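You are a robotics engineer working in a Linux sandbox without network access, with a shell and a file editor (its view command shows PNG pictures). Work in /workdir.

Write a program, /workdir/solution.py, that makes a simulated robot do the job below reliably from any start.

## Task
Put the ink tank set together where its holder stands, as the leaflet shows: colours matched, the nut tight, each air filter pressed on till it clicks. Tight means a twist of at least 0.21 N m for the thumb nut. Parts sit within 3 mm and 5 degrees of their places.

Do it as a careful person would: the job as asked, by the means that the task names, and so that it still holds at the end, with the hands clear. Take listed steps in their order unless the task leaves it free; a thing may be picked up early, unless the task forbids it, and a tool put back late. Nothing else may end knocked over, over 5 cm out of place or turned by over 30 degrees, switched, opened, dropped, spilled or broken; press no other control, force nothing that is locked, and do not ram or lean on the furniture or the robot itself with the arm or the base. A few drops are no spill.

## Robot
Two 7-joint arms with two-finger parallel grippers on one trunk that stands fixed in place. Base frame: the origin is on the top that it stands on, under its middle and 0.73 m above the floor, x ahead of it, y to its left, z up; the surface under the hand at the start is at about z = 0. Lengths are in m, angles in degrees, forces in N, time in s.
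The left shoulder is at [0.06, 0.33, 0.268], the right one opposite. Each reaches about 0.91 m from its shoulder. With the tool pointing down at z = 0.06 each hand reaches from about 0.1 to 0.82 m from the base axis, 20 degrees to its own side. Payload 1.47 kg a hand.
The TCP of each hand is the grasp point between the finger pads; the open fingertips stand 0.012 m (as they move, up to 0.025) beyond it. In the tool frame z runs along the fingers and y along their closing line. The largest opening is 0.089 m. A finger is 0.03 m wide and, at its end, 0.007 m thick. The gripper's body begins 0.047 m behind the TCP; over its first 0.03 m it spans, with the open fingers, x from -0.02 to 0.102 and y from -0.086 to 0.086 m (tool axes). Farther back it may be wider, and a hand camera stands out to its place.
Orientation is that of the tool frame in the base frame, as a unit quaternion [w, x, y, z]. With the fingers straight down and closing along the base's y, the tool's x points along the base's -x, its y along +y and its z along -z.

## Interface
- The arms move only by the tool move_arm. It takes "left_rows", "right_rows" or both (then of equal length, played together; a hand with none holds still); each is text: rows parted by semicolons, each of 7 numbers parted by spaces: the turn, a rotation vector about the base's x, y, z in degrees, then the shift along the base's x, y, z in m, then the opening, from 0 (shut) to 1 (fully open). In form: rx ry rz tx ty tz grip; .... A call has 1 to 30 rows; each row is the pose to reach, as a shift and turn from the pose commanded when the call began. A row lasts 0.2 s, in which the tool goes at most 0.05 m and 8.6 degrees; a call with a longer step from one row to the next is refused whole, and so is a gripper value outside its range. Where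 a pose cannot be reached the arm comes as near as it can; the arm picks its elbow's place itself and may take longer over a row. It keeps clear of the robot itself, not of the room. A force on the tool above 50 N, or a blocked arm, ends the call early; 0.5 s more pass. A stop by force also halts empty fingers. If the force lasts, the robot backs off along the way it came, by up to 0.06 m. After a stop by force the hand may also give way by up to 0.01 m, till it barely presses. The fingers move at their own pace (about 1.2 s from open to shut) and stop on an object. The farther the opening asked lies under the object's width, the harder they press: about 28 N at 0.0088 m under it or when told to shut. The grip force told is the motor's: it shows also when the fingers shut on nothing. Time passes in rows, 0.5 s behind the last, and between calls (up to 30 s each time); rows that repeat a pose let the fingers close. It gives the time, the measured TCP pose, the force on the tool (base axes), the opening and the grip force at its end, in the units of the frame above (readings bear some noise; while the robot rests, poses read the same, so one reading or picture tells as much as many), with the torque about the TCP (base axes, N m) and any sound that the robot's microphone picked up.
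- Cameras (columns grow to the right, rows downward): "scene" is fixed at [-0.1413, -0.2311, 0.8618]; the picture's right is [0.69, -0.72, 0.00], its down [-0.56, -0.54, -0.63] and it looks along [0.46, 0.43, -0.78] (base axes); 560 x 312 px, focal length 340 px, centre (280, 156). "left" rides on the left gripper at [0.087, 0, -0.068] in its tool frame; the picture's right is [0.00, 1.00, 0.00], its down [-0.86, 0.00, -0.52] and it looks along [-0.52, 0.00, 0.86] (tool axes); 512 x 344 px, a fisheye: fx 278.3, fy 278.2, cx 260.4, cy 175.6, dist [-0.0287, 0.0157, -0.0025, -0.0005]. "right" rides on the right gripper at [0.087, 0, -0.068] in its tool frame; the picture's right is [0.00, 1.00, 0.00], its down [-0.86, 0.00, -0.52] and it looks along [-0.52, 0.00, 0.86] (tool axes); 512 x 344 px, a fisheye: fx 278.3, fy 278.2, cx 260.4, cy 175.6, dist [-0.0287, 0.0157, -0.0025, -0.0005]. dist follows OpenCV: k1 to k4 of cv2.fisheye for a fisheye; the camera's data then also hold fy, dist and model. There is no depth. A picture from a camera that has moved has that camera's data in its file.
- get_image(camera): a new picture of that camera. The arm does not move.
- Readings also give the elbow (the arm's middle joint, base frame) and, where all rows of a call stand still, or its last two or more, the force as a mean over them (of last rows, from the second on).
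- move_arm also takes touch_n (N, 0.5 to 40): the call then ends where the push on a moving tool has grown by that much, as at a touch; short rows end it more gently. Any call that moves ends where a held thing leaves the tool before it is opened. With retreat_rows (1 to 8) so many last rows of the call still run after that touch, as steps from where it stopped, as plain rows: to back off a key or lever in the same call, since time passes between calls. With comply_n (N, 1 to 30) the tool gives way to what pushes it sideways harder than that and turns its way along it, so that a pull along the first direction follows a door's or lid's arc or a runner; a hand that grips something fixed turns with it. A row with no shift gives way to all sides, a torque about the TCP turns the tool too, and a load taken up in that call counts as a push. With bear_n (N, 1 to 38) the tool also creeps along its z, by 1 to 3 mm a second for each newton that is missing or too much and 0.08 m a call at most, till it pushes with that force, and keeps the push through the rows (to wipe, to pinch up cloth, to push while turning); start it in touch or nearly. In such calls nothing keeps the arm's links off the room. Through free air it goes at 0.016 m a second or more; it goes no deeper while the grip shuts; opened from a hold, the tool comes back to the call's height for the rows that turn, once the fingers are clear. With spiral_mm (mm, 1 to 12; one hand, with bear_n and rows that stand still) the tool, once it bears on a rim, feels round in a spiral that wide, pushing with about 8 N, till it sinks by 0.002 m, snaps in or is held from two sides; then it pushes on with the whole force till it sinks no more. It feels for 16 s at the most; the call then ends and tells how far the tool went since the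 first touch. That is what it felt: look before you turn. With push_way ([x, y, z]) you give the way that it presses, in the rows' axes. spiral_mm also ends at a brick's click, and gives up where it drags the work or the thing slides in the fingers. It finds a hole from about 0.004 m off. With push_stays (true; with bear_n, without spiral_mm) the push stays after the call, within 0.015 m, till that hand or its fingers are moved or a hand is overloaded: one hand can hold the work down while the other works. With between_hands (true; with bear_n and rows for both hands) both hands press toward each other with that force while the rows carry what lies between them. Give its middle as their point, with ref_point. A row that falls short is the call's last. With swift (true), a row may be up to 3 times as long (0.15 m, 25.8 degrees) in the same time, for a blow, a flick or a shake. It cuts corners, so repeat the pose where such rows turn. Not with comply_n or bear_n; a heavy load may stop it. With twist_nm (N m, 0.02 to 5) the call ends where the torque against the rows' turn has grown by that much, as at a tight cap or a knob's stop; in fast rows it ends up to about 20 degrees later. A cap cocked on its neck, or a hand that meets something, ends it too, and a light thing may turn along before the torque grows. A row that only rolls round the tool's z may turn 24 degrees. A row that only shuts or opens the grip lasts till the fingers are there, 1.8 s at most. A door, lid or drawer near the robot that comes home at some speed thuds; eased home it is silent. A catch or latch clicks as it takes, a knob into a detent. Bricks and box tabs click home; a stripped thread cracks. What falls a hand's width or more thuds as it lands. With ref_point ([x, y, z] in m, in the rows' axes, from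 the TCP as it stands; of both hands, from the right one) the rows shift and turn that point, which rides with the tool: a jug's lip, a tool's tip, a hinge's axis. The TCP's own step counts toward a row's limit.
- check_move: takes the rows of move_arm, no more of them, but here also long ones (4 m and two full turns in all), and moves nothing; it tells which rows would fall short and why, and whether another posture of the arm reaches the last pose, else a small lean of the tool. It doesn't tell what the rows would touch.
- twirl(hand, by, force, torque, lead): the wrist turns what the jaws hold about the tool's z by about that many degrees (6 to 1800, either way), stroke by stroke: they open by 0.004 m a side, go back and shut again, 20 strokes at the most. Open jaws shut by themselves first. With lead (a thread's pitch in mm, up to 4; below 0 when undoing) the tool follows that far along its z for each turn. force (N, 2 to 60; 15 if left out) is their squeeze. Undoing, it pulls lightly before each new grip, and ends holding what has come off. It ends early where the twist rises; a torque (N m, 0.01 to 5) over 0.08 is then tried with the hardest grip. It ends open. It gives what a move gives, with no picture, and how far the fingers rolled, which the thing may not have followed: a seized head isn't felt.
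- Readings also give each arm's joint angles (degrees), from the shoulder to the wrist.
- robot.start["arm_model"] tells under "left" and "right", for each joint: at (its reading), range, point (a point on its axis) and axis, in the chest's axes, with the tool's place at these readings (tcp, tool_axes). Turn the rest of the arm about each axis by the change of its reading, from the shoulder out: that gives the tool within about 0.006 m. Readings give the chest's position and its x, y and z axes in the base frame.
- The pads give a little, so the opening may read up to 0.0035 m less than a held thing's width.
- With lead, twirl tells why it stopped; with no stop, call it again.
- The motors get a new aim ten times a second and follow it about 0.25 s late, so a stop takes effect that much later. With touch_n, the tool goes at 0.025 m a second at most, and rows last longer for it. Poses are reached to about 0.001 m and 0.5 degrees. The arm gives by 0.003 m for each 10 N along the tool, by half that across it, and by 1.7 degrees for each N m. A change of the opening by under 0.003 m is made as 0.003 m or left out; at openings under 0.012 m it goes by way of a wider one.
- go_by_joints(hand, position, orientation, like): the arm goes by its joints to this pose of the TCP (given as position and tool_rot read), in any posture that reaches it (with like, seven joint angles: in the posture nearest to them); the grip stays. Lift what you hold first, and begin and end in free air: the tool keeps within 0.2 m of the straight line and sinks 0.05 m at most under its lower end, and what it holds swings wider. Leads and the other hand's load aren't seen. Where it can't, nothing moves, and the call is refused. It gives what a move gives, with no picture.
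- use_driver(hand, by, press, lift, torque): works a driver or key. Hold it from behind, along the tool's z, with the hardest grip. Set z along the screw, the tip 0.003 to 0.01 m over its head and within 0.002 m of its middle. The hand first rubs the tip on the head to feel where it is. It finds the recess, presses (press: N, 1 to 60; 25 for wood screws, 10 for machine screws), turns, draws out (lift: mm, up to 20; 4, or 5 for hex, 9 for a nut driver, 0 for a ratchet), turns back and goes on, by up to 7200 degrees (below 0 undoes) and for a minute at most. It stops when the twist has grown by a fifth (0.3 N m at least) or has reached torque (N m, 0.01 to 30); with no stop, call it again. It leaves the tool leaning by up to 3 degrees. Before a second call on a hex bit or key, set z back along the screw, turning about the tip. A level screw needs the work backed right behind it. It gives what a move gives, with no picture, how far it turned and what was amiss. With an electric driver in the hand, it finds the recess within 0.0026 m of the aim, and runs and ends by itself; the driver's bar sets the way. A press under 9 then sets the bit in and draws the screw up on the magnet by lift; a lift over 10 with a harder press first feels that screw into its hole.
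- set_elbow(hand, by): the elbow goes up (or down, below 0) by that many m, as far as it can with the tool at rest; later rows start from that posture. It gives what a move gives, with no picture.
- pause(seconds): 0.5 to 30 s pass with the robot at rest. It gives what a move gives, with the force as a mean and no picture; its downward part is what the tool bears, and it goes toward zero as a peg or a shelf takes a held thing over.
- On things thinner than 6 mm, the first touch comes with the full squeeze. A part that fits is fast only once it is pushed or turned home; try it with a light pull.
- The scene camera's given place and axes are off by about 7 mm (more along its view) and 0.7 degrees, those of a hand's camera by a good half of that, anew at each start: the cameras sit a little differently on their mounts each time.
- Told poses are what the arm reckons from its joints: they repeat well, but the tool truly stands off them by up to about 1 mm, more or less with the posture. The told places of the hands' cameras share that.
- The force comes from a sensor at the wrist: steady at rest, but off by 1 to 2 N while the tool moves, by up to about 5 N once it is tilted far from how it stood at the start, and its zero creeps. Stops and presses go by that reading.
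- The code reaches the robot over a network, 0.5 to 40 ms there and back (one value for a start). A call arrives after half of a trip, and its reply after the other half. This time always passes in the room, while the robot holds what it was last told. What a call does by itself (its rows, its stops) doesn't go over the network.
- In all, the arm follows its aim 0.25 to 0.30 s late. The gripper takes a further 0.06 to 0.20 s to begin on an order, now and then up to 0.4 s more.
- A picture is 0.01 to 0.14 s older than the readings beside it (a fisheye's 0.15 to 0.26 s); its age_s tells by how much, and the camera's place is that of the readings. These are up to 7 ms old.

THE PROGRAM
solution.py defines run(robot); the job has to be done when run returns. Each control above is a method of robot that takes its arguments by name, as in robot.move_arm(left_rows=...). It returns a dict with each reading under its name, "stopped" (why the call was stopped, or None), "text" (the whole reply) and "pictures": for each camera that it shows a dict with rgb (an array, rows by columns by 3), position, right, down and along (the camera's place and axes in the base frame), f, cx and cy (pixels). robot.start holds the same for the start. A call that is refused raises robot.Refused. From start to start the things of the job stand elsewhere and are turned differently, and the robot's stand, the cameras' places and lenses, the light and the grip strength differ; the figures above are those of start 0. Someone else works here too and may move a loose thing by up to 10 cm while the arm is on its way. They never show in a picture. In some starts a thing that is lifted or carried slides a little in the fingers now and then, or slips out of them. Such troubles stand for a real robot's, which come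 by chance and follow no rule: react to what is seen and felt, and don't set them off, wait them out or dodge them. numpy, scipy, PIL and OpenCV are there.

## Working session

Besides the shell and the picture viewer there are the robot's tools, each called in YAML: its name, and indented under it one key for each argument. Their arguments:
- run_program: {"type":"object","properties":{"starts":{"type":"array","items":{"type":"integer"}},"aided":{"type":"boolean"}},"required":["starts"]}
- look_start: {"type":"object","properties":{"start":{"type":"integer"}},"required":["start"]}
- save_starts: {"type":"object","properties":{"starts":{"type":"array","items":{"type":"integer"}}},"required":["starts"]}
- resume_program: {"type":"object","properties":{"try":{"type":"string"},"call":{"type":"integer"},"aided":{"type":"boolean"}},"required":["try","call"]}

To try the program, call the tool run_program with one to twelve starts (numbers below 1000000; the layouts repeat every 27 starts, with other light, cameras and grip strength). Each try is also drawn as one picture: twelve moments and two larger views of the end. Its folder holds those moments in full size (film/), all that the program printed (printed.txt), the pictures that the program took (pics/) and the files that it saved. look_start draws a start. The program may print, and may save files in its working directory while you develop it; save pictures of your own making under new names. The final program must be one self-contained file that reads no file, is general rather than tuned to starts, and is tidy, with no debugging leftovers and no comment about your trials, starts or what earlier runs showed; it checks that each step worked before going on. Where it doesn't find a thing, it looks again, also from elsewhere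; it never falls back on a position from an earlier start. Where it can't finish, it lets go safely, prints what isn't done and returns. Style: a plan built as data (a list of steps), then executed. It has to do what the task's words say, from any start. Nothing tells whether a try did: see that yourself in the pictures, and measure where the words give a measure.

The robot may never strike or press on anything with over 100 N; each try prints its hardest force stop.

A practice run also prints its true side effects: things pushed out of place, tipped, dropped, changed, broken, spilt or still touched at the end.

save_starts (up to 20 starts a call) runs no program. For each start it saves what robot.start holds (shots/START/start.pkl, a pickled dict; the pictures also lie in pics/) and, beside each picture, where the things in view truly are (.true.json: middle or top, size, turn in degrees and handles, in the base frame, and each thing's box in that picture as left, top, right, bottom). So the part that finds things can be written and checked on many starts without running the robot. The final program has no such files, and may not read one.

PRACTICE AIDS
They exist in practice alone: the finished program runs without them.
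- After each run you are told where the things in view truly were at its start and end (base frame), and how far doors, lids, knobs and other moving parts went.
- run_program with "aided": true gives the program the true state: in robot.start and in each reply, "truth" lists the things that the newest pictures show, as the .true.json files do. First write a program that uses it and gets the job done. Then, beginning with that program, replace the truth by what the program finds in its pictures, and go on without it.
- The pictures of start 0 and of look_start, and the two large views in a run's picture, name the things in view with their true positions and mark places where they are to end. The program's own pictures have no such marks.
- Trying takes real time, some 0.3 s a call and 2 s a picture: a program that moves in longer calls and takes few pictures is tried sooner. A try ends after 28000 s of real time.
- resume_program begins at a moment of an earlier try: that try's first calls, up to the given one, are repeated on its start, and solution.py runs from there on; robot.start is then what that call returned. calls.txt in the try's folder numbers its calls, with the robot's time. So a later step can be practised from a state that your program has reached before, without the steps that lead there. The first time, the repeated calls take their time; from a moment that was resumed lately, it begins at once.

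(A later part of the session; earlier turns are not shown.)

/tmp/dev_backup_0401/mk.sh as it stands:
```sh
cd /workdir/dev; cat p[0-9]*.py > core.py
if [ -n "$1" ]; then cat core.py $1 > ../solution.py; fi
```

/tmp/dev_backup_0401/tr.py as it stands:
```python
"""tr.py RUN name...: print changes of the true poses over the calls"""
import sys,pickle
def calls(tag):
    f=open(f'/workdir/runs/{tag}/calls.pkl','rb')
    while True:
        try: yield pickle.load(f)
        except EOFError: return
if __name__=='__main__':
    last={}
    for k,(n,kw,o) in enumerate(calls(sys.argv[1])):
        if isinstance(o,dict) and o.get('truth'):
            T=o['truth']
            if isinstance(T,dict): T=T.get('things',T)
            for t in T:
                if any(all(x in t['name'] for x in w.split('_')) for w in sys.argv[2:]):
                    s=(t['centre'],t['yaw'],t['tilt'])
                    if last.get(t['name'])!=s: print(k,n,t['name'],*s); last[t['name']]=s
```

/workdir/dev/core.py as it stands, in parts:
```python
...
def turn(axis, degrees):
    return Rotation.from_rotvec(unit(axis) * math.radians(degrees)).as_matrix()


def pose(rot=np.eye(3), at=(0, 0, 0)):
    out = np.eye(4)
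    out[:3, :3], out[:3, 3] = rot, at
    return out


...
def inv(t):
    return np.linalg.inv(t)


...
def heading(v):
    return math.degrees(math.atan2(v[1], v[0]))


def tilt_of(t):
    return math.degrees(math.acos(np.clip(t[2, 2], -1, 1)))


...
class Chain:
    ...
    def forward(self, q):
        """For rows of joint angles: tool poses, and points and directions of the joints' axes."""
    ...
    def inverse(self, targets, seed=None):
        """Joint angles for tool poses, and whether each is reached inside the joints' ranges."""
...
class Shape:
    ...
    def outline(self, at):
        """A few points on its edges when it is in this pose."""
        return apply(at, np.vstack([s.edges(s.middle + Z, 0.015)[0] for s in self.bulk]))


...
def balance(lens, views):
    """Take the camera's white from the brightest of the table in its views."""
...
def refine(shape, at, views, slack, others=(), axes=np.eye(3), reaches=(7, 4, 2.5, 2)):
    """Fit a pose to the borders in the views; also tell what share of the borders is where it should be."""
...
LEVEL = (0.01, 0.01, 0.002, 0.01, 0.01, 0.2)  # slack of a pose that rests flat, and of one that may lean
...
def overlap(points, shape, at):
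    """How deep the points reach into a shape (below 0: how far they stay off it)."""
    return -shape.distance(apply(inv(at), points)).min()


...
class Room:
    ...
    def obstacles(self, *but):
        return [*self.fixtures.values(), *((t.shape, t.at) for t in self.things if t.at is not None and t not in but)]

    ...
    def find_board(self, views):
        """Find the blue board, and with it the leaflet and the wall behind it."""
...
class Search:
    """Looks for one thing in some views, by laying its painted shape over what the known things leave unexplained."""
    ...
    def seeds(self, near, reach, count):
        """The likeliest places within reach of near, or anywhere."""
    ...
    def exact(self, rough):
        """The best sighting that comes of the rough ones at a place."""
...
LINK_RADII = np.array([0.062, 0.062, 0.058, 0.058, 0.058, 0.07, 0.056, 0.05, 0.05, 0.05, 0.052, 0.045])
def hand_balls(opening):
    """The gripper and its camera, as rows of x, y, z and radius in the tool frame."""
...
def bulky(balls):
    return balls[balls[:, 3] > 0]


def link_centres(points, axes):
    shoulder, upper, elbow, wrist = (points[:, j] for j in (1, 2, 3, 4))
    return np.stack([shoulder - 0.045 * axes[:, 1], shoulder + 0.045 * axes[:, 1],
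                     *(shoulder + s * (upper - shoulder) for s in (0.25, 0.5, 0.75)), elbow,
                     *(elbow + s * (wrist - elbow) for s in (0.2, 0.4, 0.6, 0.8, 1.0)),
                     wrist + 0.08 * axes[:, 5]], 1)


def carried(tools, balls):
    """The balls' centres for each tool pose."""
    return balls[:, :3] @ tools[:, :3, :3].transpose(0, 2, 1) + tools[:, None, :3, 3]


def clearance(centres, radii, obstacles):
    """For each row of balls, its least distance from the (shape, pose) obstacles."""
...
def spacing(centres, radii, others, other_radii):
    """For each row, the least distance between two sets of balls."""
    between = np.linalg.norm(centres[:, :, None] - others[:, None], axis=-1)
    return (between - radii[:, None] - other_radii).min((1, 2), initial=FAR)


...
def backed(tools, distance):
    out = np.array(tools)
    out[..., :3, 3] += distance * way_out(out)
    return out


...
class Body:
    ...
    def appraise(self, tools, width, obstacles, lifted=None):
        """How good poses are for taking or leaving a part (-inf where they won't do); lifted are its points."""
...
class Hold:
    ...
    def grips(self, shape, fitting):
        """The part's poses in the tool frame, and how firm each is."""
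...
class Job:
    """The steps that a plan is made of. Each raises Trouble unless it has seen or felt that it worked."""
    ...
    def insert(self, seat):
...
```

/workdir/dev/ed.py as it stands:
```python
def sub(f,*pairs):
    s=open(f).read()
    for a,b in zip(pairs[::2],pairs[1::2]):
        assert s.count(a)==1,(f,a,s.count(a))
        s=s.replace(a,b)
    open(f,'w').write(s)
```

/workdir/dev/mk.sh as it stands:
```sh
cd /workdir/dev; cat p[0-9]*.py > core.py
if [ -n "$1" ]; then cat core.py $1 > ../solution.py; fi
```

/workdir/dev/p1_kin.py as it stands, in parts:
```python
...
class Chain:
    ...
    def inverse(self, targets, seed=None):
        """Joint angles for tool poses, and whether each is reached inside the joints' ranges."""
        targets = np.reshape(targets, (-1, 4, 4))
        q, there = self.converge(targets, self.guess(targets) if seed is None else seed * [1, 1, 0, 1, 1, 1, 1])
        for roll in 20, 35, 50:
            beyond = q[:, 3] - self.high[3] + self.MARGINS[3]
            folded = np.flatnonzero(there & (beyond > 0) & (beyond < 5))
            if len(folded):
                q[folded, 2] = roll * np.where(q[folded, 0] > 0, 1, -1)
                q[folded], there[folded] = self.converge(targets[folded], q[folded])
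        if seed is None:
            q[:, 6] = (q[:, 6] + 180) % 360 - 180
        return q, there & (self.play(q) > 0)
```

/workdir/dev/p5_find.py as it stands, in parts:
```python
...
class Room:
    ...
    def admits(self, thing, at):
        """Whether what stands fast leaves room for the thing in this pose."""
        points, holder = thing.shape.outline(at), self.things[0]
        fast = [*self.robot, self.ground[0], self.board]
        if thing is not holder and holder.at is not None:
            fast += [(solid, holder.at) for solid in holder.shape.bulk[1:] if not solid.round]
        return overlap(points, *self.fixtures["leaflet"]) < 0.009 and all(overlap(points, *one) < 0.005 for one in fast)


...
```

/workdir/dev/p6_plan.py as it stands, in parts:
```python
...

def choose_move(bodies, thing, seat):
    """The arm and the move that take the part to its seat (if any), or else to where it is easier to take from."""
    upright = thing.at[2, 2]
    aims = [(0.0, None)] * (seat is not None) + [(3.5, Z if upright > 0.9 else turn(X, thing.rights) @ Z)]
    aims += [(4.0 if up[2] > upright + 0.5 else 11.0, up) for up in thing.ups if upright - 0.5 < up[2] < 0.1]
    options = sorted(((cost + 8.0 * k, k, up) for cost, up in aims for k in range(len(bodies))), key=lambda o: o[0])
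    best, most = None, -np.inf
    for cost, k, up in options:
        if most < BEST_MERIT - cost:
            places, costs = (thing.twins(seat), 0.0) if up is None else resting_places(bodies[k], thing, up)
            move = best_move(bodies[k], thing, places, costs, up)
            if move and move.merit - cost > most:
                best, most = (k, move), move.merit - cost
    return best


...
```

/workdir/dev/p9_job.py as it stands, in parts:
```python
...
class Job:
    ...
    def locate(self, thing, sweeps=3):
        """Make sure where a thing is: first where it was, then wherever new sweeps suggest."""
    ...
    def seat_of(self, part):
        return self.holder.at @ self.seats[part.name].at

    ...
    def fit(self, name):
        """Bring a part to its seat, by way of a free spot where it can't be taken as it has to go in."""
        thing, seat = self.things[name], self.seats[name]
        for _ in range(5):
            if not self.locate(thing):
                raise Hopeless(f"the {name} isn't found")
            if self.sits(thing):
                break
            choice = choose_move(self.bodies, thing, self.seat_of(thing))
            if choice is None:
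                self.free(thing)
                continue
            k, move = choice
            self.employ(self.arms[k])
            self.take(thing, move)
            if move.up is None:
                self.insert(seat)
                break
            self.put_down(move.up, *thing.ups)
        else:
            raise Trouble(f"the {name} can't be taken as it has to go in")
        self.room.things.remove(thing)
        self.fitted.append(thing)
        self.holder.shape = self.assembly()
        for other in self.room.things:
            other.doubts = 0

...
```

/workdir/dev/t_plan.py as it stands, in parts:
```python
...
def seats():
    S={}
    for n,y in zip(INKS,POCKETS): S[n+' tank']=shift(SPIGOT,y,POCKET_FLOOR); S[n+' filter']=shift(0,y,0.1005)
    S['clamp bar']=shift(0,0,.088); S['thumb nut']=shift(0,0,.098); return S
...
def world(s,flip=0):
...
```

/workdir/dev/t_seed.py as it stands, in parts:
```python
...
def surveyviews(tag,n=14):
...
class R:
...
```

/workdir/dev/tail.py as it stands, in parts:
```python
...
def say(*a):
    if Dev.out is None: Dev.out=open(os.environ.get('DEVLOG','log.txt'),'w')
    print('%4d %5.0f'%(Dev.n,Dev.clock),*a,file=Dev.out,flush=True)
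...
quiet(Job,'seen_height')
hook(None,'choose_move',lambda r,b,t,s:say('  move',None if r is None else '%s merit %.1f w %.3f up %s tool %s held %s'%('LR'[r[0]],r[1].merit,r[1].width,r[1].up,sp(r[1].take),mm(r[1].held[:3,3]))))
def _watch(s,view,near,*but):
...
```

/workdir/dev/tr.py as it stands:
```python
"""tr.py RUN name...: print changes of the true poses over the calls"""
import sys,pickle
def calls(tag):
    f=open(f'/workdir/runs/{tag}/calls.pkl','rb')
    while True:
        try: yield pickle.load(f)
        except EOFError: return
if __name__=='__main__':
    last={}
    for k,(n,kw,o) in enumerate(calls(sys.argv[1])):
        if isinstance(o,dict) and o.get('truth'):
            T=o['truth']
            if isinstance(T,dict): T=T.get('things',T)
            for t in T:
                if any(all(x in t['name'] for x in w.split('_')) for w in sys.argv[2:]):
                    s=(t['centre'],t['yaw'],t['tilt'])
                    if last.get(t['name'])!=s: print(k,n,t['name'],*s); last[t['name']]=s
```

```bash
cd /workdir/dev; cat > /tmp/q.py <<'E'
import sys; sys.path.insert(0,'/workdir/dev')
from t_plan import *
st,th,room,bodies=world(17); S=seats(); t=th['cyan tank']; seat=th['holder'].at@S['cyan tank']
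print(th['holder'].at[:3,3],heading(th['holder'].at[:3,0]))
B=bodies[0]; h=t.holds[0]; grips,firm=h.grips(t.shape,True)
for g,f in zip(grips,firm):
    tool=seat@inv(g); j=None; o=[]
    for lift in 0,.09,.18:
        j,r=B.chain.inverse(backed(tool[None],lift),j)
        tools,points,axes=B.chain.forward(j); links=link_centres(points,axes)
        hand=bulky(hand_balls(.062)); balls=carried(tools,hand)
        o.append((bool(r[0]),np.round([clearance(balls,hand[:,3],room.barred)[0],spacing(balls,hand[:,3],links[:,:4],LINK_RADII[:4])[0],spacing(links[:,-1:],LINK_RADII[-1:],links[:,:2],LINK_RADII[:2])[0]],3).tolist(),j[0].round().tolist()))
    print(tool[:3,3].round(3),heading(tool[:3,0]),B.appraise(tool[None],.05,room.obstacles(t)),o[0],o[1][:2])
E
python3 /tmp/q.py; grep -n "move\|STEP" ../runs/015_start44/log.txt | grep -v move_arm | head -8; cat selfc3.py; ls /tmp/selfc.pkl
```

```text
[0.21  0.175 0.009] 0.0
[0.22  0.253 0.092] 90.0 [-inf] (True, [0.045, 0.05, -0.005], [-10.0, -76.0, 50.0, 179.0, 50.0, 76.0, 81.0]) (True, [0.05, 0.05, 0.05])
[0.22  0.249 0.092] 90.0 [-inf] (True, [0.047, 0.05, -0.005], [-9.0, -75.0, 50.0, 179.0, 50.0, 75.0, 82.0]) (True, [0.05, 0.05, 0.05])
[0.22  0.257 0.092] 90.0 [-inf] (True, [0.043, 0.05, -0.006], [-11.0, -76.0, 50.0, 180.0, 50.0, 77.0, 80.0]) (True, [0.05, 0.048, 0.05])
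[0.22  0.245 0.092] 90.0 [-inf] (True, [0.05, 0.05, -0.004], [-8.0, -74.0, 50.0, 179.0, 50.0, 74.0, 83.0]) (True, [0.05, 0.05, 0.05])
[0.22  0.261 0.092] 90.0 [-inf] (True, [0.041, 0.049, -0.007], [-12.0, -77.0, 50.0, 180.0, 50.0, 77.0, 78.0]) (True, [0.05, 0.046, 0.05])
[0.22  0.253 0.096] 90.0 [-inf] (True, [0.045, 0.05, -0.004], [-11.0, -77.0, 50.0, 179.0, 50.0, 78.0, 80.0]) (True, [0.05, 0.049, 0.05])
[0.22  0.249 0.096] 90.0 [8.0345] (True, [0.048, 0.05, 0.014], [3.0, -66.0, 35.0, 181.0, 35.0, 66.0, 93.0]) (True, [0.05, 0.05, 0.05])
[0.22  0.257 0.096] 90.0 [-inf] (True, [0.043, 0.049, -0.005], [-12.0, -78.0, 50.0, 179.0, 50.0, 78.0, 79.0]) (True, [0.05, 0.047, 0.05])
[0.22  0.245 0.096] 90.0 [8.1122] (True, [0.05, 0.05, 0.016], [4.0, -65.0, 35.0, 180.0, 35.0, 65.0, 94.0]) (True, [0.05, 0.05, 0.05])
[0.22  0.261 0.096] 90.0 [9.084] (True, [0.041, 0.047, 0.05], [59.0, -79.0, -50.0, 179.0, -50.0, 79.0, 149.0]) (True, [0.05, 0.046, 0.05])
[0.22  0.253 0.092] -90.0 [-inf] (True, [0.045, 0.05, -0.005], [-10.0, -75.0, 50.0, 179.0, 50.0, 76.0, -99.0]) (True, [0.05, 0.05, 0.05])
[0.22  0.257 0.092] -90.0 [-inf] (True, [0.043, 0.05, -0.006], [-11.0, -76.0, 50.0, 180.0, 50.0, 77.0, -100.0]) (True, [0.05, 0.048, 0.05])
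[0.22  0.249 0.092] -90.0 [-inf] (True, [0.047, 0.05, -0.005], [-9.0, -75.0, 50.0, 179.0, 50.0, 75.0, -98.0]) (True, [0.05, 0.05, 0.05])
[0.22  0.261 0.092] -90.0 [-inf] (True, [0.041, 0.049, -0.007], [-12.0, -77.0, 50.0, 180.0, 50.0, 77.0, -102.0]) (True, [0.05, 0.046, 0.05])
[0.22  0.245 0.092] -90.0 [-inf] (True, [0.05, 0.05, -0.004], [-8.0, -74.0, 50.0, 179.0, 50.0, 74.0, -97.0]) (True, [0.05, 0.05, 0.05])
[0.22  0.253 0.096] -90.0 [-inf] (True, [0.045, 0.05, -0.004], [-11.0, -77.0, 50.0, 179.0, 50.0, 78.0, -100.0]) (True, [0.05, 0.049, 0.05])
[0.22  0.257 0.096] -90.0 [-inf] (True, [0.043, 0.049, -0.005], [-12.0, -78.0, 50.0, 179.0, 50.0, 78.0, -101.0]) (True, [0.05, 0.047, 0.05])
[0.22  0.249 0.096] -90.0 [8.0393] (True, [0.048, 0.05, 0.014], [3.0, -66.0, 35.0, 181.0, 35.0, 66.0, -87.0]) (True, [0.05, 0.05, 0.05])
[0.22  0.261 0.096] -90.0 [9.0851] (True, [0.041, 0.047, 0.05], [59.0, -79.0, -50.0, 179.0, -50.0, 79.0, -31.0]) (True, [0.05, 0.046, 0.05])
[0.22  0.245 0.096] -90.0 [8.1171] (True, [0.05, 0.05, 0.016], [4.0, -65.0, 35.0, 180.0, 35.0, 65.0, -86.0]) (True, [0.05, 0.05, 0.05])
1:   0     0 STEP find the holder and the parts
19:  43    58 STEP put the cyan tank into its pocket
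21:  52    96   move L merit 10.0 w 0.050 up None tool [350.6 263.7 83.6] tilt 180.0 yaw 0.0 held [-0.0 -0.0 74.6]
41:  73   128 STEP put the magenta tank into its pocket
43:  83   139   move L merit 5.7 w 0.034 up [-1. -0. -0.] tool [107.1 445.9 38.8] tilt 140.0 yaw 9.3 held [13.8 0.0 6.8]
60: 113   186   move L merit 9.6 w 0.034 up [0. 0. 1.] tool [365.1 415.1 47.8] tilt 140.0 yaw 75.3 held [-30.6 -0.0 44.1]
78: 144   234   move L merit 10.0 w 0.050 up None tool [362.7 415.2 83.6] tilt 180.0 yaw -14.9 held [-0.0 -0.0 74.6]
98: 165   266 STEP put the yellow tank into its pocket
from t_plan import *
D=pickle.load(open('/tmp/selfc.pkl','rb')); st,th,room,B=world(0); C=B[0].chain
q=np.array([d[2] for d in D]); anybad=np.array([d[4] for d in D]); bad=anybad&np.array(['017' in d[0] for d in D])
T,P,A=C.forward(q); L=link_centres(P,A)
for a in .04,.06,.08:
    w=P[:,5]+a*A[:,5]; d=np.linalg.norm(w[:,None]-L[:,:2],axis=-1).min(1)-.062; d2=np.linalg.norm(w-P[:,1],axis=-1)
    print(a,np.unique(d[bad].round(3)),np.sort(d[~anybad])[[0,1,3,10,30,100]].round(3),'|',np.unique(d2[bad].round(3)),np.sort(d2[~anybad])[[0,1,3,10,30,100]].round(3))
print(A[0,5].round(2),C.axes[5].round(2),B[1].chain.axes[5].round(2),B[1].chain.at.round(),C.at.round())
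/tmp/selfc.pkl
```

```bash
cd /workdir/dev; cat cl.py selfc.py; python3 cl.py 015_start44 57 73 | cut -c1-250; grep -n "fell short" ../runs/017_start80/log.txt | head -3
```

```text
"""cl.py RUN a b: the calls a..b with their replies"""
import sys; sys.path.insert(0,'/workdir/dev')
from tr import calls
import re
for k,(n,kw,o) in enumerate(calls(sys.argv[1])):
    if int(sys.argv[2])<=k<=int(sys.argv[3]) and n not in('get_image','pause'):
        r=kw.get('left_rows','').split(';'); 
        print(k,n,len(r),r[-1],{a:b for a,b in kw.items() if a in('touch_n','bear_n')},o if isinstance(o,str) else (o['left_position'],o['left_ft_force'],o['left_joint angles'],[l[-170:] for l in o['text'].split('\n') if re.search('reach|stopp|creep|crept|push|limit',l)]))
    if k>int(sys.argv[3]): break
import sys,glob,pickle; sys.path.insert(0,'/workdir/dev')
from tr import calls
out=[]
for d in sorted(glob.glob('/workdir/runs/01[3-9]*')+glob.glob('/workdir/runs/02*')):
    try:
        for k,(n,kw,o) in enumerate(calls(d.split('/')[-1])):
            if isinstance(o,dict) and n in('move_arm','go_by_joints') and 'left_joint angles' in o:
                out.append((d[-11:],k,o['left_joint angles'],o['left_opening'],"meet the robot" in o['text'] and 'left hand out' in o['text']))
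    except Exception as e: pass
pickle.dump(out,open('/tmp/selfc.pkl','wb')); print(len(out),sum(o[4] for o in out))
57 move_arm 1 -0.00010 -0.22918 0.06596 0.00082 -0.00057 -0.00499 0.69820 {} ([0.3517, 0.263, 0.1576], [0.2, 0.3, 0.0], [12.9, -29.3, 0.2, 156.5, -0.2, 52.6, 13.1], [])
58 move_arm 19 -0.22904 0.34387 0.06596 -0.00078 0.00043 -0.07398 0.69820 {'touch_n': 5.0} ([0.3508, 0.2632, 0.0832], [-0.2, 0.1, -0.2], [12.8, -17.8, 0.1, 162.0, 0.1, 36.0, 12.8], [])
59 move_arm 1 0.00000 0.00000 0.00000 0.00000 0.00000 0.00000 0.00000 {} ([0.3507, 0.2635, 0.0832], [0.0, -0.3, 0.3], [12.8, -17.9, -0.1, 162.2, 0.4, 35.7, 12.5], [])
60 move_arm 8 0.00000 0.00000 0.00000 0.00014 0.00085 0.14116 0.00000 {} ([0.3502, 0.2647, 0.2242], [0.1, -0.2, -1.6], [12.3, -34.5, 0.1, 148.4, 0.4, 66.1, 12.4], [])
61 go_by_joints 1  {} ([0.2194, 0.2533, 0.2239], [0.1, 0.1, -1.3], [26.2, -66.6, -0.5, 163.1, -0.3, 83.5, -63.9], [])
64 move_arm 24 0.16208 -0.00004 -0.18875 0.00085 -0.00069 -0.09340 0.00000 {'touch_n': 5.0} ([0.2202, 0.2528, 0.1304], [0.2, 0.0, -1.4], [26.3, -65.2, -0.9, 178.0, -0.8, 67.2, -63.7], [])
67 move_arm 1 0.16208 -0.00004 -0.19327 -0.00027 -0.00032 -0.00643 0.00000 {} ([0.2197, 0.2521, 0.1245], [0.2, 0.2, -1.3], [26.7, -64.1, -0.5, 178.6, -0.8, 65.9, -63.6], [])
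68 move_arm 3 0.00000 0.00000 0.00000 0.00000 0.00000 0.00000 0.00000 {} ([0.2197, 0.2522, 0.1246], [0.1, 0.2, -1.2], [26.7, -64.2, -0.6, 178.6, -0.8, 65.9, -63.7], [])
69 move_arm 10 0.00000 0.00000 0.00000 0.00000 0.00000 -0.03743 0.00000 {'touch_n': 5.0} ([0.2203, 0.2523, 0.0913], [0.2, 0.0, 0.3], [49.9, -65.3, -35.9, 180.9, -36.2, 64.9, -39.9], ["stopped in row 10 (left hand): the force on the tool changed by as
70 move_arm 1 0.00000 0.00000 0.00000 0.00000 0.00000 0.00000 0.70045 {} ([0.2203, 0.2524, 0.0912], [0.5, -0.3, -0.2], [49.9, -65.3, -35.9, 180.9, -36.2, 64.9, -39.9], [])
71 move_arm 3 0.00000 0.00000 0.00000 0.00000 0.00000 0.05000 0.70045 {} ([0.2202, 0.2526, 0.1414], [0.2, 0.0, 0.0], [53.3, -71.5, -29.0, 174.7, -28.4, 76.5, -39.8], [])
212: 395   616 TROUBLE the left arm fell short
220: 411   638 TROUBLE the left arm fell short
230: 428   663 TROUBLE the left arm fell short
```

```bash
cd /workdir/dev; python3 cl.py 017_start80 386 396 | cut -c1-420; cat > /tmp/q2.py <<'E'
import sys,pickle; sys.path.insert(0,'/workdir/dev')
from t_plan import *
D=pickle.load(open('/tmp/selfc.pkl','rb')); st,th,room,B=world(0); C=B[0].chain
q=np.array([d[2] for d in D]); bad=np.array([d[4] for d in D])
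T,P,A=C.forward(q); L=link_centres(P,A); s=spacing(L[:,-1:],LINK_RADII[-1:],L[:,:2],LINK_RADII[:2])
m=np.abs(q[:,2])>8
seen=set()
for d,qq,ss,b in zip(np.array(D,object)[m],q[m],s[m],bad[m]):
    key=(d[0],int(qq[2]/20),int(qq[0]/30),b)
    if key not in seen: seen.add(key); print(d[0],d[1],qq.round(),'%.3f'%ss,'BAD' if b else '')
E
python3 /tmp/q2.py | head -70
```

```text
387 go_by_joints 1  {} ([0.2062, 0.5141, 0.1785], [-0.9, -0.8, 0.0], [-67.1, -62.5, 0.3, 173.2, 20.5, 61.1, 109.4], [])
388 move_arm 1 0.00000 0.00000 0.00000 0.00000 0.00000 0.00000 0.69820 {} ([0.2062, 0.5141, 0.1785], [-0.7, -1.0, 0.0], [-67.1, -62.5, 0.3, 173.2, 20.5, 61.1, 109.4], [])
391 move_arm 4 -0.04479 -0.05895 -0.32685 0.01148 0.00050 -0.06834 0.69820 {} ([0.217, 0.5142, 0.1095], [-0.8, -0.8, -0.2], [-61.3, -51.1, 1.5, 180.7, 26.9, 41.9, 105.7], [])
394 move_arm 1 -0.14862 0.05029 -0.19377 0.00240 -0.00020 -0.00464 0.69820 {} ([0.2199, 0.5142, 0.1057], [-0.8, -1.0, 0.1], [-60.3, -49.3, 1.5, 180.7, 27.6, 40.0, 105.2], [])
395 move_arm 17 -0.03167 -0.05830 -0.17465 0.01059 0.00053 -0.06448 0.69820 {'touch_n': 5.0} ([0.2209, 0.5137, 0.0971], [-1.0, -1.1, -0.1], [-58.1, -46.7, -0.3, 181.2, 27.3, 36.7, 105.3], ["left hand out of reach, approached as far as the arm can: row 3 (row 3: the arm would meet the robot's body; short by 0.003 m and 0.0 degrees)"])
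396 move_arm 4 0.00000 0.00000 0.00000 -0.01364 -0.00094 0.07735 0.69820 {} ([0.2072, 0.5136, 0.175], [-0.7, -1.1, 0.0], [-65.9, -62.1, -0.5, 173.6, 19.8, 60.3, 109.7], [])
013_start28 1 [  92.  -62.  -63.  109.  -53.  103. -148.] 0.050 
013_start28 29 [ 63.  -2.  11. 109.  -0.  73.  74.] 0.050 
013_start28 546 [ 53. -42. -17. 164. -12.  57. -47.] 0.050 
013_start29 1 [-56. -20.  36. 115.  12.  81. 158.] 0.050 
013_start29 125 [  1. -63. -40. 181. -40.  63. 151.] 0.050 
013_start29 404 [ 55. -43. -17. 165. -14.  58. -46.] 0.050 
013_start31 279 [ 30. -39.   8. 162.   6.  60. 127.] 0.050 
013_start31 282 [ 30. -43.   8. 158.   5.  67. 127.] 0.050 
013_start31 457 [  78.  -54.  -40.  164.  -35.   65. -150.] 0.050 
013_start31 458 [  78.  -54.  -40.  164.  -35.   65. -150.] 0.050 
013_start32 1 [-45. -34.  21. 123.  12.  89. 152.] 0.050 
013_start32 29 [ 63.  -3.  12. 110.  -0.  72.  74.] 0.050 
013_start32 489 [ 20. -49.  20. 167.  16.  60.  43.] 0.050 
013_start32 494 [ 52. -48. -12. 168. -13.  60. -49.] 0.050 
013_start32 521 [  60.  -49.  -22.  166.  -18.   62. -118.] 0.050 
013_start32 522 [  60.  -49.  -22.  166.  -19.   62. -119.] 0.050 
013_start32 536 [ 24. -47.  15. 166.  12.  61.  21.] 0.050 
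013_start33 1 [-56. -26.  41. 128.  18.  73. 156.] 0.050 
013_start33 29 [ 62.  -2.  12. 109.  -0.  72.  75.] 0.050 
013_start33 360 [  80.  -51.  -41.  161.  -33.   66. -112.] 0.050 
013_start33 365 [ 62. -43. -26. 162. -18.  60. -47.] 0.050 
013_start33 375 [ 54. -41. -18. 162. -11.  60. -28.] 0.050 
013_start33 380 [ 56. -42. -21. 162. -13.  60. -40.] 0.050 
013_start33 402 [ 14. -44.  24. 163.  19.  59.  70.] 0.050 
013_start33 412 [ 28. -41.  10. 164.   8.  58.   8.] 0.050 
013_start35 1 [-66. -19.  42. 121.  13.  74. 150.] 0.050 
013_start35 430 [  66.  -48.  -29.  165.  -25.   60. -102.] 0.050 
013_start35 435 [ 52. -44. -14. 165. -12.  57. -43.] 0.050 
013_start35 445 [ 17. -46.  23. 165.  17.  58.  50.] 0.050 
013_start35 451 [ 20. -46.  20. 164.  14.  59.  39.] 0.050 
013_start38 1 [-75. -16.  10. 115.   3.  80. 114.] 0.050 
013_start40 307 [ 52. -42. -14. 164. -13.  57. -50.] 0.050 
013_start40 428 [102.   4. -15. 156.  82.   3.  93.] 0.050 
013_start41 396 [  72.  -48.  -33.  164.  -29.   62. -111.] 0.050 
013_start41 401 [ 53. -42. -14. 164. -14.  58. -44.] 0.050 
013_start41 411 [  9. -45.  31. 161.  20.  63.  88.] 0.050 
013_start41 433 [ 58. -42. -20. 163. -16.  59. -49.] 0.050 
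013_start41 501 [ 29. -43.   8. 165.   8.  56.   8.] 0.050 
013_start42 1 [  67.  -44.  -49.  123.  -32.   90. -152.] 0.050 
013_start42 29 [ 63.  -2.  11. 109.  -1.  73.  75.] 0.050 
013_start42 302 [ 56.  -4.  11. 130.   1.  54. 155.] 0.050 
013_start43 1 [-60. -34.  31. 128.  17.  82. 144.] 0.050 
013_start43 164 [ 14.   3.  -8. 156. -73.  64. -24.] 0.050 
013_start43 314 [ 54. -42. -17. 165. -13.  57. -52.] 0.050 
013_start43 327 [ 72.   5.   9. 120.  -1.  55. 113.] 0.050 
013_start44 1 [-30. -20.  11. 116.   4.  84. 160.] 0.050 
013_start44 29 [ 63.  -3.  12. 110.  -1.  72.  75.] 0.050 
013_start44 69 [ 50. -66. -37. 181. -37.  65. -39.] 0.050 
013_start44 84 [-153.  -40.  -10.  162.   12.   93. -153.] 0.050 
013_start44 88 [-144.  -37.  -18.  173.   11.   77. -152.] 0.047 BAD
013_start44 93 [-145.  -41.  -18.  162.    9.   92. -148.] 0.050 
015_start28 1 [  92.  -62.  -63.  109.  -53.  103. -148.] 0.050 
015_start28 270 [ 57. -42. -20. 164. -16.  58. -70.] 0.050 
015_start28 276 [ 51. -41. -14. 165. -11.  56. -46.] 0.050 
015_start32 1 [-45. -34.  21. 123.  12.  89. 152.] 0.050 
015_start32 29 [ 63.  -2.  12. 110.  -0.  72.  75.] 0.050 
015_start32 473 [ 56. -43. -19. 164. -15.  58. -70.] 0.050 
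015_start32 477 [ 58. -43. -21. 165. -17.  57. -69.] 0.050 
015_start38 1 [-75. -16.  10. 115.   3.  80. 114.] 0.050 
015_start38 89 [ -8. -69. -46. 181. -46.  68. 155.] 0.050 
015_start38 91 [  3. -75. -26. 161. -25.  92. 157.] 0.050 
015_start38 306 [ 57. -43. -20. 164. -16.  58. -69.] 0.050 
015_start38 312 [ 64. -44. -27. 164. -22.  58. -94.] 0.050 
015_start38 430 [  48.    0.   11.  126.   -1.   54. -119.] 0.050 
015_start44 1 [-30. -20.  11. 116.   4.  84. 160.] 0.050 
015_start44 69 [ 50. -65. -36. 181. -36.  65. -40.] 0.050 
015_start44 131 [ 26.  -5. -10. 161. -71.  55. 151.] 0.050 
015_start44 308 [ 60. -54. -15. 170. -14.  63. -64.] 0.050 
015_start44 314 [ 55. -52.  -9. 170.  -8.  62. -40.] 0.050 
015_start45 1 [-40. -18.  20. 120.   6.  76. 157.] 0.050 Exception ignored on flushing sys.stdout:
BrokenPipeError: [Errno 32] Broken pipe
```

```bash
cd /workdir/dev; python3 - <<'E'
from ed import sub
sub('p1_kin.py','for roll in 20, 35, 50:','for roll in -20, -35, -50:',
"q[folded, 2] = roll * np.where(q[folded, 0] > 0, 1, -1)","q[folded, 2] = roll")
E
sh mk.sh; export OMP_NUM_THREADS=1 OPENBLAS_NUM_THREADS=1; (python3 t_plan.py 17 1 2 3 5 6 12 13 14 > /tmp/o1 2>&1 & python3 t_plan.py 15 16 19 20 21 22 23 24 25 26 > /tmp/o2 2>&1; wait); cat /tmp/o1 /tmp/o2 | cut -c1-110
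```

```text
17 t 15 
   L magenta tank at [0.065 0.439 0.025] merit 5.8/9.6 w 0.034 tilt 40/40 stage [-1. -0. -0.] [0.37 0.37] t 2.
      near base magenta tank 0.008
   L magenta tank at [0.385 0.415 0.034] merit 9.6/9.5 w 0.034 tilt 40/50 stage [0. 0. 1.] [0.39 0.42] t 4.1
   L yellow filter at [0.096 0.194 0.011] merit 9.1/9.8 w 0.021 tilt 30/30 stage [0. 0. 1.] [0.36 0.18] t 5.4
1 t 15 
   L magenta tank at [0.154 0.391 0.05 ] merit 8.3/9.5 w 0.034 tilt 50/50 stage [0. 0. 1.] [0.4 0.4] t 5.5
      near base magenta tank 0.011
   L yellow filter at [0.113 0.151 0.011] merit 9.5/9.9 w 0.021 tilt 20/20 stage [0. 0. 1.] [0.42 0.16] t 6.6
2 t 7 
   L black tank at [0.137 0.408 0.05 ] merit 9.6/9.6 w 0.034 tilt 40/40 stage [0. 0. 1.] [0.38 0.48] t 3.8
3 t 11 
   L black tank at [0.222 0.378 0.059] merit 9.8/9.9 w 0.034 tilt 20/20 stage [0. 0. 1.] [0.4 0.4] t 8.3
   L clamp bar at [ 0.232 -0.065  0.026] merit 6.6/9.0 w 0.028 tilt 0/0  t 0.2
5 t 21 
   L black tank at [0.154 0.461 0.05 ] merit 9.8/9.8 w 0.050 tilt 30/30 stage [0. 0. 1.] [0.36 0.5 ] t 7.0
   L thumb nut at [0.127 0.171 0.014] merit 9.8/9.8 w 0.030 tilt 30/30 stage [0. 0. 1.] [0.42 0.18] t 10.9
   L black filter at [ 0.341 -0.217  0.01 ] merit 6.6/7.8 w 0.021 tilt 18/60 stage [ 0.  -0.3  0.9] [0.42 0.12
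6 t 22 
   L magenta tank at [0.137 0.474 0.05 ] merit 9.8/9.8 w 0.034 tilt 30/30 stage [0. 0. 1.] [0.42 0.32] t 8.7
   L black tank at [0.189 0.366 0.059] merit 9.8/9.8 w 0.050 tilt 30/30 stage [0. 0. 1.] [0.4 0.4] t 8.6
   L thumb nut at [0.119 0.154 0.014] merit 7.4/10.0 w 0.030 tilt 0/0  t 0.4
   L cyan filter at [ 0.279 -0.255  0.01 ] merit 8.7/9.3 w 0.021 tilt 10/60 stage [ 0.  -0.3  0.9] [ 0.36 -0.0
12 t 11 
   L black tank at [0.214 0.376 0.059] merit 9.8/9.8 w 0.034 tilt 30/30 stage [0. 0. 1.] [0.4 0.4] t 8.1
13 t 17 
   L magenta tank at [0.219 0.358 0.059] merit 9.7/9.9 w 0.050 tilt 20/20 stage [0. 0. 1.] [0.41 0.36] t 9.2
   L thumb nut at [0.11  0.235 0.014] merit 7.3/8.4 w 0.030 tilt 40/50 stage [0. 1. 0.] [0.42 0.25] t 0.9
   L thumb nut at [0.415 0.235 0.024] merit 9.4/9.2 w 0.030 tilt 40/50 stage [0. 0. 1.] [0.42 0.24] t 2.6
   L yellow filter at [ 0.143 -0.036  0.01 ] merit 7.3/9.4 w 0.021 tilt 20/50 stage [ 0.  -0.3  0.9] [0.42 0.1
14 t 21 
   L magenta tank at [0.12  0.462 0.017] merit 9.8/9.8 w 0.050 tilt 30/30 stage [-0. -1. -0.] [0.45 0.27] t 5.
   L magenta tank at [0.415 0.235 0.026] merit 9.8/9.3 w 0.050 tilt 30/60 stage [0. 0. 1.] [0.45 0.5 ] t 3.5
   L black tank at [0.161 0.369 0.05 ] merit 9.6/9.6 w 0.050 tilt 40/40 stage [0. 0. 1.] [0.4 0.4] t 4.0
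   L yellow filter at [0.19  0.188 0.02 ] merit 8.1/9.8 w 0.021 tilt 30/30 stage [0. 0. 1.] [0.42 0.19] t 5.4
15 t 10 
   L black tank at [0.168 0.428 0.056] merit 9.8/9.6 w 0.034 tilt 27/40 stage [0. 0. 1.] [0.36 0.5 ] t 7.7
   L thumb nut at [0.104 0.026 0.014] merit 6.7/10.0 w 0.030 tilt 0/0  t 0.3
16 t 17 
   L black tank at [0.274 0.605 0.017] merit 9.8/9.3 w 0.050 tilt 30/60 stage [0. 0. 1.] [0.37 0.5 ] t 4.2
   L thumb nut at [0.062 0.172 0.014] merit 9.8/9.8 w 0.030 tilt 30/30 stage [0. 0. 1.] [0.42 0.22] t 10.0
19 t 25 
   L magenta tank at [0.217 0.363 0.059] merit 9.7/9.9 w 0.050 tilt 20/20 stage [0. 0. 1.] [0.42 0.32] t 8.9
   L thumb nut at [0.172 0.278 0.014] merit 6.6/9.9 w 0.030 tilt 20/20 stage [0. 0. 1.] [0.42 0.28] t 5.3
   L cyan filter at [ 0.281 -0.217  0.01 ] merit 6.5/10.0 w 0.021 tilt 18/10 stage [0. 1. 0.] [0.42 0.25] t 5.
   L cyan filter at [0.415 0.235 0.019] merit 8.9/9.4 w 0.021 tilt 20/50 stage [ 0.  -0.3  0.9] [0.41 0.24] t 
20 t 14 
   L thumb nut at [0.088 0.168 0.014] merit 9.8/9.8 w 0.030 tilt 30/30 stage [0. 0. 1.] [0.42 0.19] t 10.8
21 t 9 
   L magenta tank at [0.19  0.417 0.059] merit 9.1/10.0 w 0.034 tilt 10/10 stage [0. 0. 1.] [0.4  0.38] t 6.5
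22 t 16 
   L black tank at [0.151 0.389 0.05 ] merit 9.6/9.6 w 0.050 tilt 40/40 stage [0. 0. 1.] [0.37 0.47] t 4.2
   L thumb nut at [0.187 0.232 0.022] merit 8.7/9.6 w 0.030 tilt 40/40 stage [0. 0. 1.] [0.42 0.24] t 8.6
23 t 18 
   L yellow tank at [0.398 0.609 0.017] merit 9.8/9.2 w 0.050 tilt 30/60 stage [0. 0. 1.] [0.4 0.5] t 4.3
   L black tank at [0.109 0.432 0.05 ] merit 9.6/9.6 w 0.034 tilt 40/40 stage [0. 0. 1.] [0.36 0.5 ] t 7.6
   L cyan filter at [ 0.174 -0.128  0.011] merit 9.2/9.8 w 0.021 tilt 30/30 stage [0. 0. 1.] [0.42 0.24] t 2.9
24 t 17 
   L black tank at [0.118 0.481 0.017] merit 9.5/9.5 w 0.050 tilt 40/50 stage [0. 0. 1.] [0.36 0.5 ] t 4.3
   L thumb nut at [0.127 0.181 0.014] merit 9.8/9.8 w 0.030 tilt 30/30 stage [0. 0. 1.] [0.42 0.18] t 10.3
25 t 21 
   L black tank at [0.204 0.374 0.059] merit 9.8/9.8 w 0.034 tilt 30/30 stage [0. 0. 1.] [0.4 0.4] t 8.0
   L thumb nut at [0.133 0.188 0.014] merit 9.8/9.8 w 0.030 tilt 30/30 stage [0. 0. 1.] [0.42 0.19] t 10.1
26 t 9 
   L yellow filter at [0.149 0.19  0.011] merit 9.2/9.9 w 0.021 tilt 20/20 stage [0. 0. 1.] [0.42 0.19] t 6.2
```

```bash
cd /workdir/dev; python3 - <<'E'
from ed import sub
sub('p6_plan.py','''def choose_move(bodies, thing, seat):
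    """The arm and the move that take the part to its seat (if any), or else to where it is easier to take from."""
    upright = thing.at[2, 2]
    aims = [(0.0, None)] * (seat is not None) + [(3.5, Z if upright > 0.9 else turn(X, thing.rights) @ Z)]
''','''def choose_move(bodies, thing, seat, detours=0):
    """The arm and the move that take the part to its seat (if any), or else to where it is easier to take from."""
    upright = thing.at[2, 2]
    aims = [(-3.0 * detours, None)] * (seat is not None) + [(3.5, Z if upright > 0.9 else turn(X, thing.rights) @ Z)]
''')
sub('p9_job.py','''        for _ in range(5):
            if not self.locate(thing):''','''        for detours in range(5):
            if not self.locate(thing):''','choice = choose_move(self.bodies, thing, self.seat_of(thing))','choice = choose_move(self.bodies, thing, self.seat_of(thing), detours)')
sub('tail.py',"lambda r,b,t,s:say('  move'","lambda r,b,t,s,*a:say('  move'")
E
sh mk.sh; export OMP_NUM_THREADS=1 OPENBLAS_NUM_THREADS=1; time (python3 t_seed.py 015_start28 015_start32 015_start38 015_start44 015_start47 015_start50 015_start51 > /tmp/o1 2>&1 & python3 t_seed.py 013_start29 013_start31 013_start33 013_start40 013_start43 017_start80 012_start0 012_start9 > /tmp/o2 2>&1; wait); cat /tmp/o1 /tmp/o2 | cut -c1-400
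```

```text
015_start28 black filter rank 1 d[-0.1, -0.3, -0.5] tilt 0(+0) yaw+0 sh 0.93 q 0.53
015_start32 
015_start38 black filter rank 3 d[-0.1, -0.0, -0.5] tilt 0(+0) yaw+0 sh 0.96 q 0.62
Traceback (most recent call last):
  File "/workdir/dev/t_seed.py", line 29, in <module>
    s=int(tag.split('start')[1]); T=truth(s); job,V=setup(tag); out=[]
                                                    ~~~~~^^^^^
  File "/workdir/dev/t_seed.py", line 23, in setup
    job.holder.at=Search(job.room,job.holder,V[:10]).run()[0].at
                  ~~~~~~~~~~~~~~~~~~~~~~~~~~~~~~~~~~~~~~~~^^^
IndexError: list index out of range
013_start29 black filter rank 2 d[0.1, -0.0, -0.5] tilt 0(+0) yaw+0 sh 0.95 q 0.78
013_start31 black filter rank 1 d[-0.3, -0.0, -0.5] tilt 0(+0) yaw+0 sh 0.98 q 0.86
013_start33 black filter rank 1 d[0.1, -0.4, -0.2] tilt 0(+0) yaw+0 sh 0.92 q 0.61
013_start40 
013_start43 black filter rank 1 d[-0.3, 0.2, -0.5] tilt 0(+0) yaw+0 sh 0.97 q 0.64
017_start80 black filter rank 1 d[1.2, -0.1, -0.5] tilt 0(+0) yaw+0 sh 0.72 q 0.68
012_start0 black filter rank 1 d[1.3, 1.5, -0.5] tilt 0(+0) yaw+0 sh 0.96 q 0.69
012_start9 clamp bar rank 1 d[-0.6, -0.1, 0.0] tilt 0(+0) yaw-0 sh 0.79 q 0.99|black filter rank 1 d[-0.1, -0.9, -0.5] tilt 0(+0) yaw+0 sh 0.97 q 0.87
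real	3m20.596s
user	4m37.936s
sys	0m1.084s
```

```bash
cd /workdir/dev; cat > /tmp/q.py <<'E'
import sys; sys.path.insert(0,'/workdir/dev')
from t_seed import *
start,lens,V=surveyviews('015_start44'); r=R(); r.start=start
job=Job(r); job.arm=job.arms[0]; job.arm.lens=lens
balance(lens,V[:10]); print(job.room.find_board(V[:10]), job.room.board[1][:3,3], job.room.board[0].high, heading(job.room.board[1][:3,0]))
S=Search(job.room,job.holder,V[:10]); sd=S.seeds(None,0,14); print(sd.round(3))
for xy in sd[:4]:
    rough=S.rough(xy); print(xy,[(round(x[0],1),x[2].round(3)) for x in rough])
    e=S.exact(rough); print(e.at[:3,3],tilt_of(e.at),heading(e.at[:3,0]),e.share,e.quality)
    P=job.holder.shape.outline(e.at); room=job.room
    print([round(overlap(P,*o),4) for o in [*room.robot,room.ground[0],room.board,room.fixtures['leaflet']]], refine(job.holder.shape,e.at,V[:10],LEVEL,S.others)[1])
E
python3 /tmp/q.py; head -8 ../runs/015_start44/log.txt | cut -c1-200
```

```text
True [0.3035 0.1763 0.    ] [0.1685 0.3682 0.009 ] 0.0
[[ 0.213  0.178]
 [ 0.181 -0.027]
 [ 0.292  0.557]]
[0.2126 0.1783] [(np.float64(1778.7), array([0.213, 0.178, 0.064])), (np.float64(1537.0), array([0.213, 0.178, 0.064]))]
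[0.2078 0.1763 0.004 ] 0.19336463352385394 0.06927975761205457 0.0 0.8471210461728329
[np.float64(-0.0512), np.float64(-0.3492), np.float64(-0.1286), np.float64(-0.1909), np.float64(-0.0037), np.float64(0.0052), np.float64(-0.2104)] 0.6263123312163694
[ 0.181  -0.0269] [(np.float64(-10.3), array([0.181, 0.052, 0.064])), (np.float64(-35.8), array([0.181, 0.052, 0.064]))]
   0     0 STEP find the holder and the parts
  31    42   board ('[303.5 176.3 0.0] tilt 0.0 yaw 0.0', '[168.5 368.2 9.0]')
  31    42   search holder pic 10 10 views: [207.8 176.3 4.0] tilt 0.2 yaw 0.1 q 0.85 sh 0.63
  43    58   search holder pic 14 4 views: [210.1 175.0 9.0] tilt 0.0 yaw 0.1 q 0.84 sh 0.47
  43    58   calibrate [209.7 175.2 9.0] tilt 0.0 yaw -0.0 share 0.83 [0.1 0.6 -5.7 -0.3 1.4 1.2]
  43    58   calibrate [229.7 175.2 9.0] tilt 0.0 yaw 180.0 share 0.62 [0.3 0.6 -5.7 -0.6 1.0 0.8]
  43    58   inks (1, 2, 3, 4)
  43    58   board ('[303.9 174.7 0.0] tilt 0.0 yaw 0.0', '[169.9 368.5 9.0]')Traceback (most recent call last):
  File "/tmp/q.py", line 9, in <module>
    e=S.exact(rough); print(e.at[:3,3],tilt_of(e.at),heading(e.at[:3,0]),e.share,e.quality)
  File "/workdir/dev/core.py", line 886, in exact
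    best = max(sightings, key=lambda s: s.merit)
ValueError: max() iterable argument is empty
```

```bash
cd /workdir/dev; python3 - <<'E'
from ed import sub
sub('p5_find.py','''        """Whether what stands fast leaves room for the thing in this pose."""
        points, holder = thing.shape.outline(at), self.things[0]
        fast = [*self.robot, self.ground[0], self.board]
        if thing is not holder and holder.at is not None:
            fast += [(solid, holder.at) for solid in holder.shape.bulk[1:] if not solid.round]
        return''','''        """Whether the surroundings leave room for a part in this pose."""
        points, holder = thing.shape.outline(at), self.things[0]
        if thing is holder:
            return True
        fast = [*self.robot, self.ground[0], self.board]
        fast += [(solid, holder.at) for solid in holder.shape.bulk[1:] if not solid.round]
        return''')
E
sh mk.sh; export OMP_NUM_THREADS=1 OPENBLAS_NUM_THREADS=1; time (python3 t_seed.py 015_start44 015_start47 013_start44 > /tmp/o1 2>&1 & python3 t_seed.py  015_start50 015_start51 013_start38 > /tmp/o2 2>&1; wait); cat /tmp/o1 /tmp/o2 | cut -c1-400; grep -h "search holder" ../runs/01[357]*/log.txt | grep "pic 10 " | cut -c1-120
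```

```text
015_start44 black filter rank 3 d[-0.7, 0.2, -0.5] tilt 0(+0) yaw+0 sh 0.91 q 0.51
015_start47 black filter rank 2 d[0.5, 0.0, -0.5] tilt 0(+0) yaw+0 sh 0.98 q 0.62
013_start44 black filter rank 3 d[-0.8, 0.2, -0.5] tilt 0(+0) yaw+0 sh 0.92 q 0.50
015_start50 black filter rank 1 d[-1.3, -0.4, -0.5] tilt 0(+0) yaw+0 sh 0.97 q 0.72
015_start51 clamp bar rank 1 d[0.7, 0.2, 0.3] tilt 0(+0) yaw+0 sh 0.76 q 0.99|black filter rank 3 d[1.4, 0.3, -0.5] tilt 0(+0) yaw+0 sh 0.91 q 0.56
013_start38 black tank rank 0 BAD d[0.7, 2.7, -0.3] tilt 90(-0) yaw+0 sh 0.85 q 0.90|black filter rank 3 d[-0.2, -0.1, -0.5] tilt 0(+0) yaw+0 sh 0.96 q 0.63
  31    44   search holder pic 10 10 views: [266.9 173.8 9.0] tilt 0.0 yaw 0.0 q 0.71 sh 0.58
  31    42   search holder pic 10 10 views: [284.5 173.2 8.3] tilt 2.6 yaw 179.2 q 0.73 sh 0.41
  31    45   search holder pic 10 10 views: [254.5 174.6 9.0] tilt 0.0 yaw -0.1 q 0.76 sh 0.60
  31    43   search holder pic 10 10 views: [266.4 172.4 9.0] tilt 0.0 yaw 0.1 q 0.69 sh 0.56
  31    44   search holder pic 10 10 views: [262.3 171.3 12.9] tilt 0.1 yaw -0.0 q 0.75 sh 0.59
  31    42   search holder pic 10 10 views: [282.2 173.0 15.1] tilt 0.6 yaw 176.9 q 0.70 sh 0.24
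  31    42   search holder pic 10 10 views: [257.7 178.5 4.9] tilt 0.1 yaw -0.2 q 0.79 sh 0.68
  31    44   search holder pic 10 10 views: [263.5 172.5 5.2] tilt 0.3 yaw 0.0 q 0.79 sh 0.60
  31    43   search holder pic 10 10 views: [261.2 174.6 -1.8] tilt 0.4 yaw -0.3 q 0.80 sh 0.64
  31    40   search holder pic 10 10 views: [279.7 177.3 12.4] tilt 1.2 yaw 179.1 q 0.76 sh 0.36
  31    43   search holder pic 10 10 views: [256.1 173.1 9.0] tilt 0.0 yaw -0.1 q 0.76 sh 0.59
  31    42   search holder pic 10 10 views: [207.8 176.4 4.1] tilt 0.1 yaw 0.1 q 0.83 sh 0.64
  31    45   search holder pic 10 10 views: [267.0 173.7 9.0] tilt 0.0 yaw -0.1 q 0.76 sh 0.58
  31    41   search holder pic 10 10 views: [266.5 172.4 9.0] tilt 0.0 yaw 0.1 q 0.77 sh 0.55
  31    42   search holder pic 10 10 views: [257.5 178.5 4.8] tilt 0.1 yaw -0.1 q 0.81 sh 0.67
  31    42   search holder pic 10 10 views: [207.8 176.3 4.0] tilt 0.2 yaw 0.1 q 0.85 sh 0.63
  31    42   search holder pic 10 10 views: [261.8 179.8 9.0] tilt 0.0 yaw 0.2 q 0.73 sh 0.38
  31    42   search holder pic 10 10 views: [263.3 173.3 9.0] tilt 0.0 yaw -0.3 q 0.80 sh 0.63
  31    44   search holder pic 10 10 views: [258.3 176.9 9.0] tilt 0.0 yaw -0.0 q 0.87 sh 0.67
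  31    46   search holder pic 10 10 views: [258.5 174.1 9.0] tilt 0.0 yaw 0.0 q 0.84 sh 0.42
  31    42   search holder pic 10 10 views: [259.3 174.7 9.0] tilt 0.0 yaw -0.2 q 0.87 sh 0.75
  31    44   search holder pic 10 10 views: [255.9 170.5 4.1] tilt 0.2 yaw 0.1 q 0.80 sh 0.55
  31    43   search holder pic 10 10 views: [263.5 178.9 17.3] tilt 0.2 yaw 0.0 q 0.83 sh 0.65
  31    44   search holder pic 10 10 views: [257.0 172.2 -0.2] tilt 0.2 yaw -0.2 q 0.82 sh 0.48
  31    40   search holder pic 10 10 views: [259.0 182.8 17.3] tilt 0.2 yaw 0.4 q 0.71 sh 0.45
  31    43   search holder pic 10 10 views: [260.8 178.8 3.8] tilt 0.5 yaw -0.2 q 0.76 sh 0.54
  31    45   search holder pic 10 10 views: [265.1 169.9 12.9] tilt 0.1 yaw -0.1 q 0.77 sh 0.58
  31    42   search holder pic 10 10 views: [261.1 180.4 13.8] tilt 0.4 yaw 0.2 q 0.79 sh 0.52
  31    44   search holder pic 10 10 views: [269.7 177.0 9.0] tilt 0.0 yaw -0.1 q 0.70 sh 0.57
  31    41   search holder pic 10 10 views: [265.4 176.0 9.0] tilt 0.0 yaw 0.0 q 0.75 sh 0.63
  31    44   search holder pic 10 10 views: [259.5 174.8 9.0] tilt 0.0 yaw 0.3 q 0.87 sh 0.64
  31    40   search holder pic 10 10 views: [259.9 168.9 5.5] tilt 0.9 yaw -0.1 q 0.78 sh 0.40
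real	1m31.152s
user	2m50.732s
sys	0m0.725s
```

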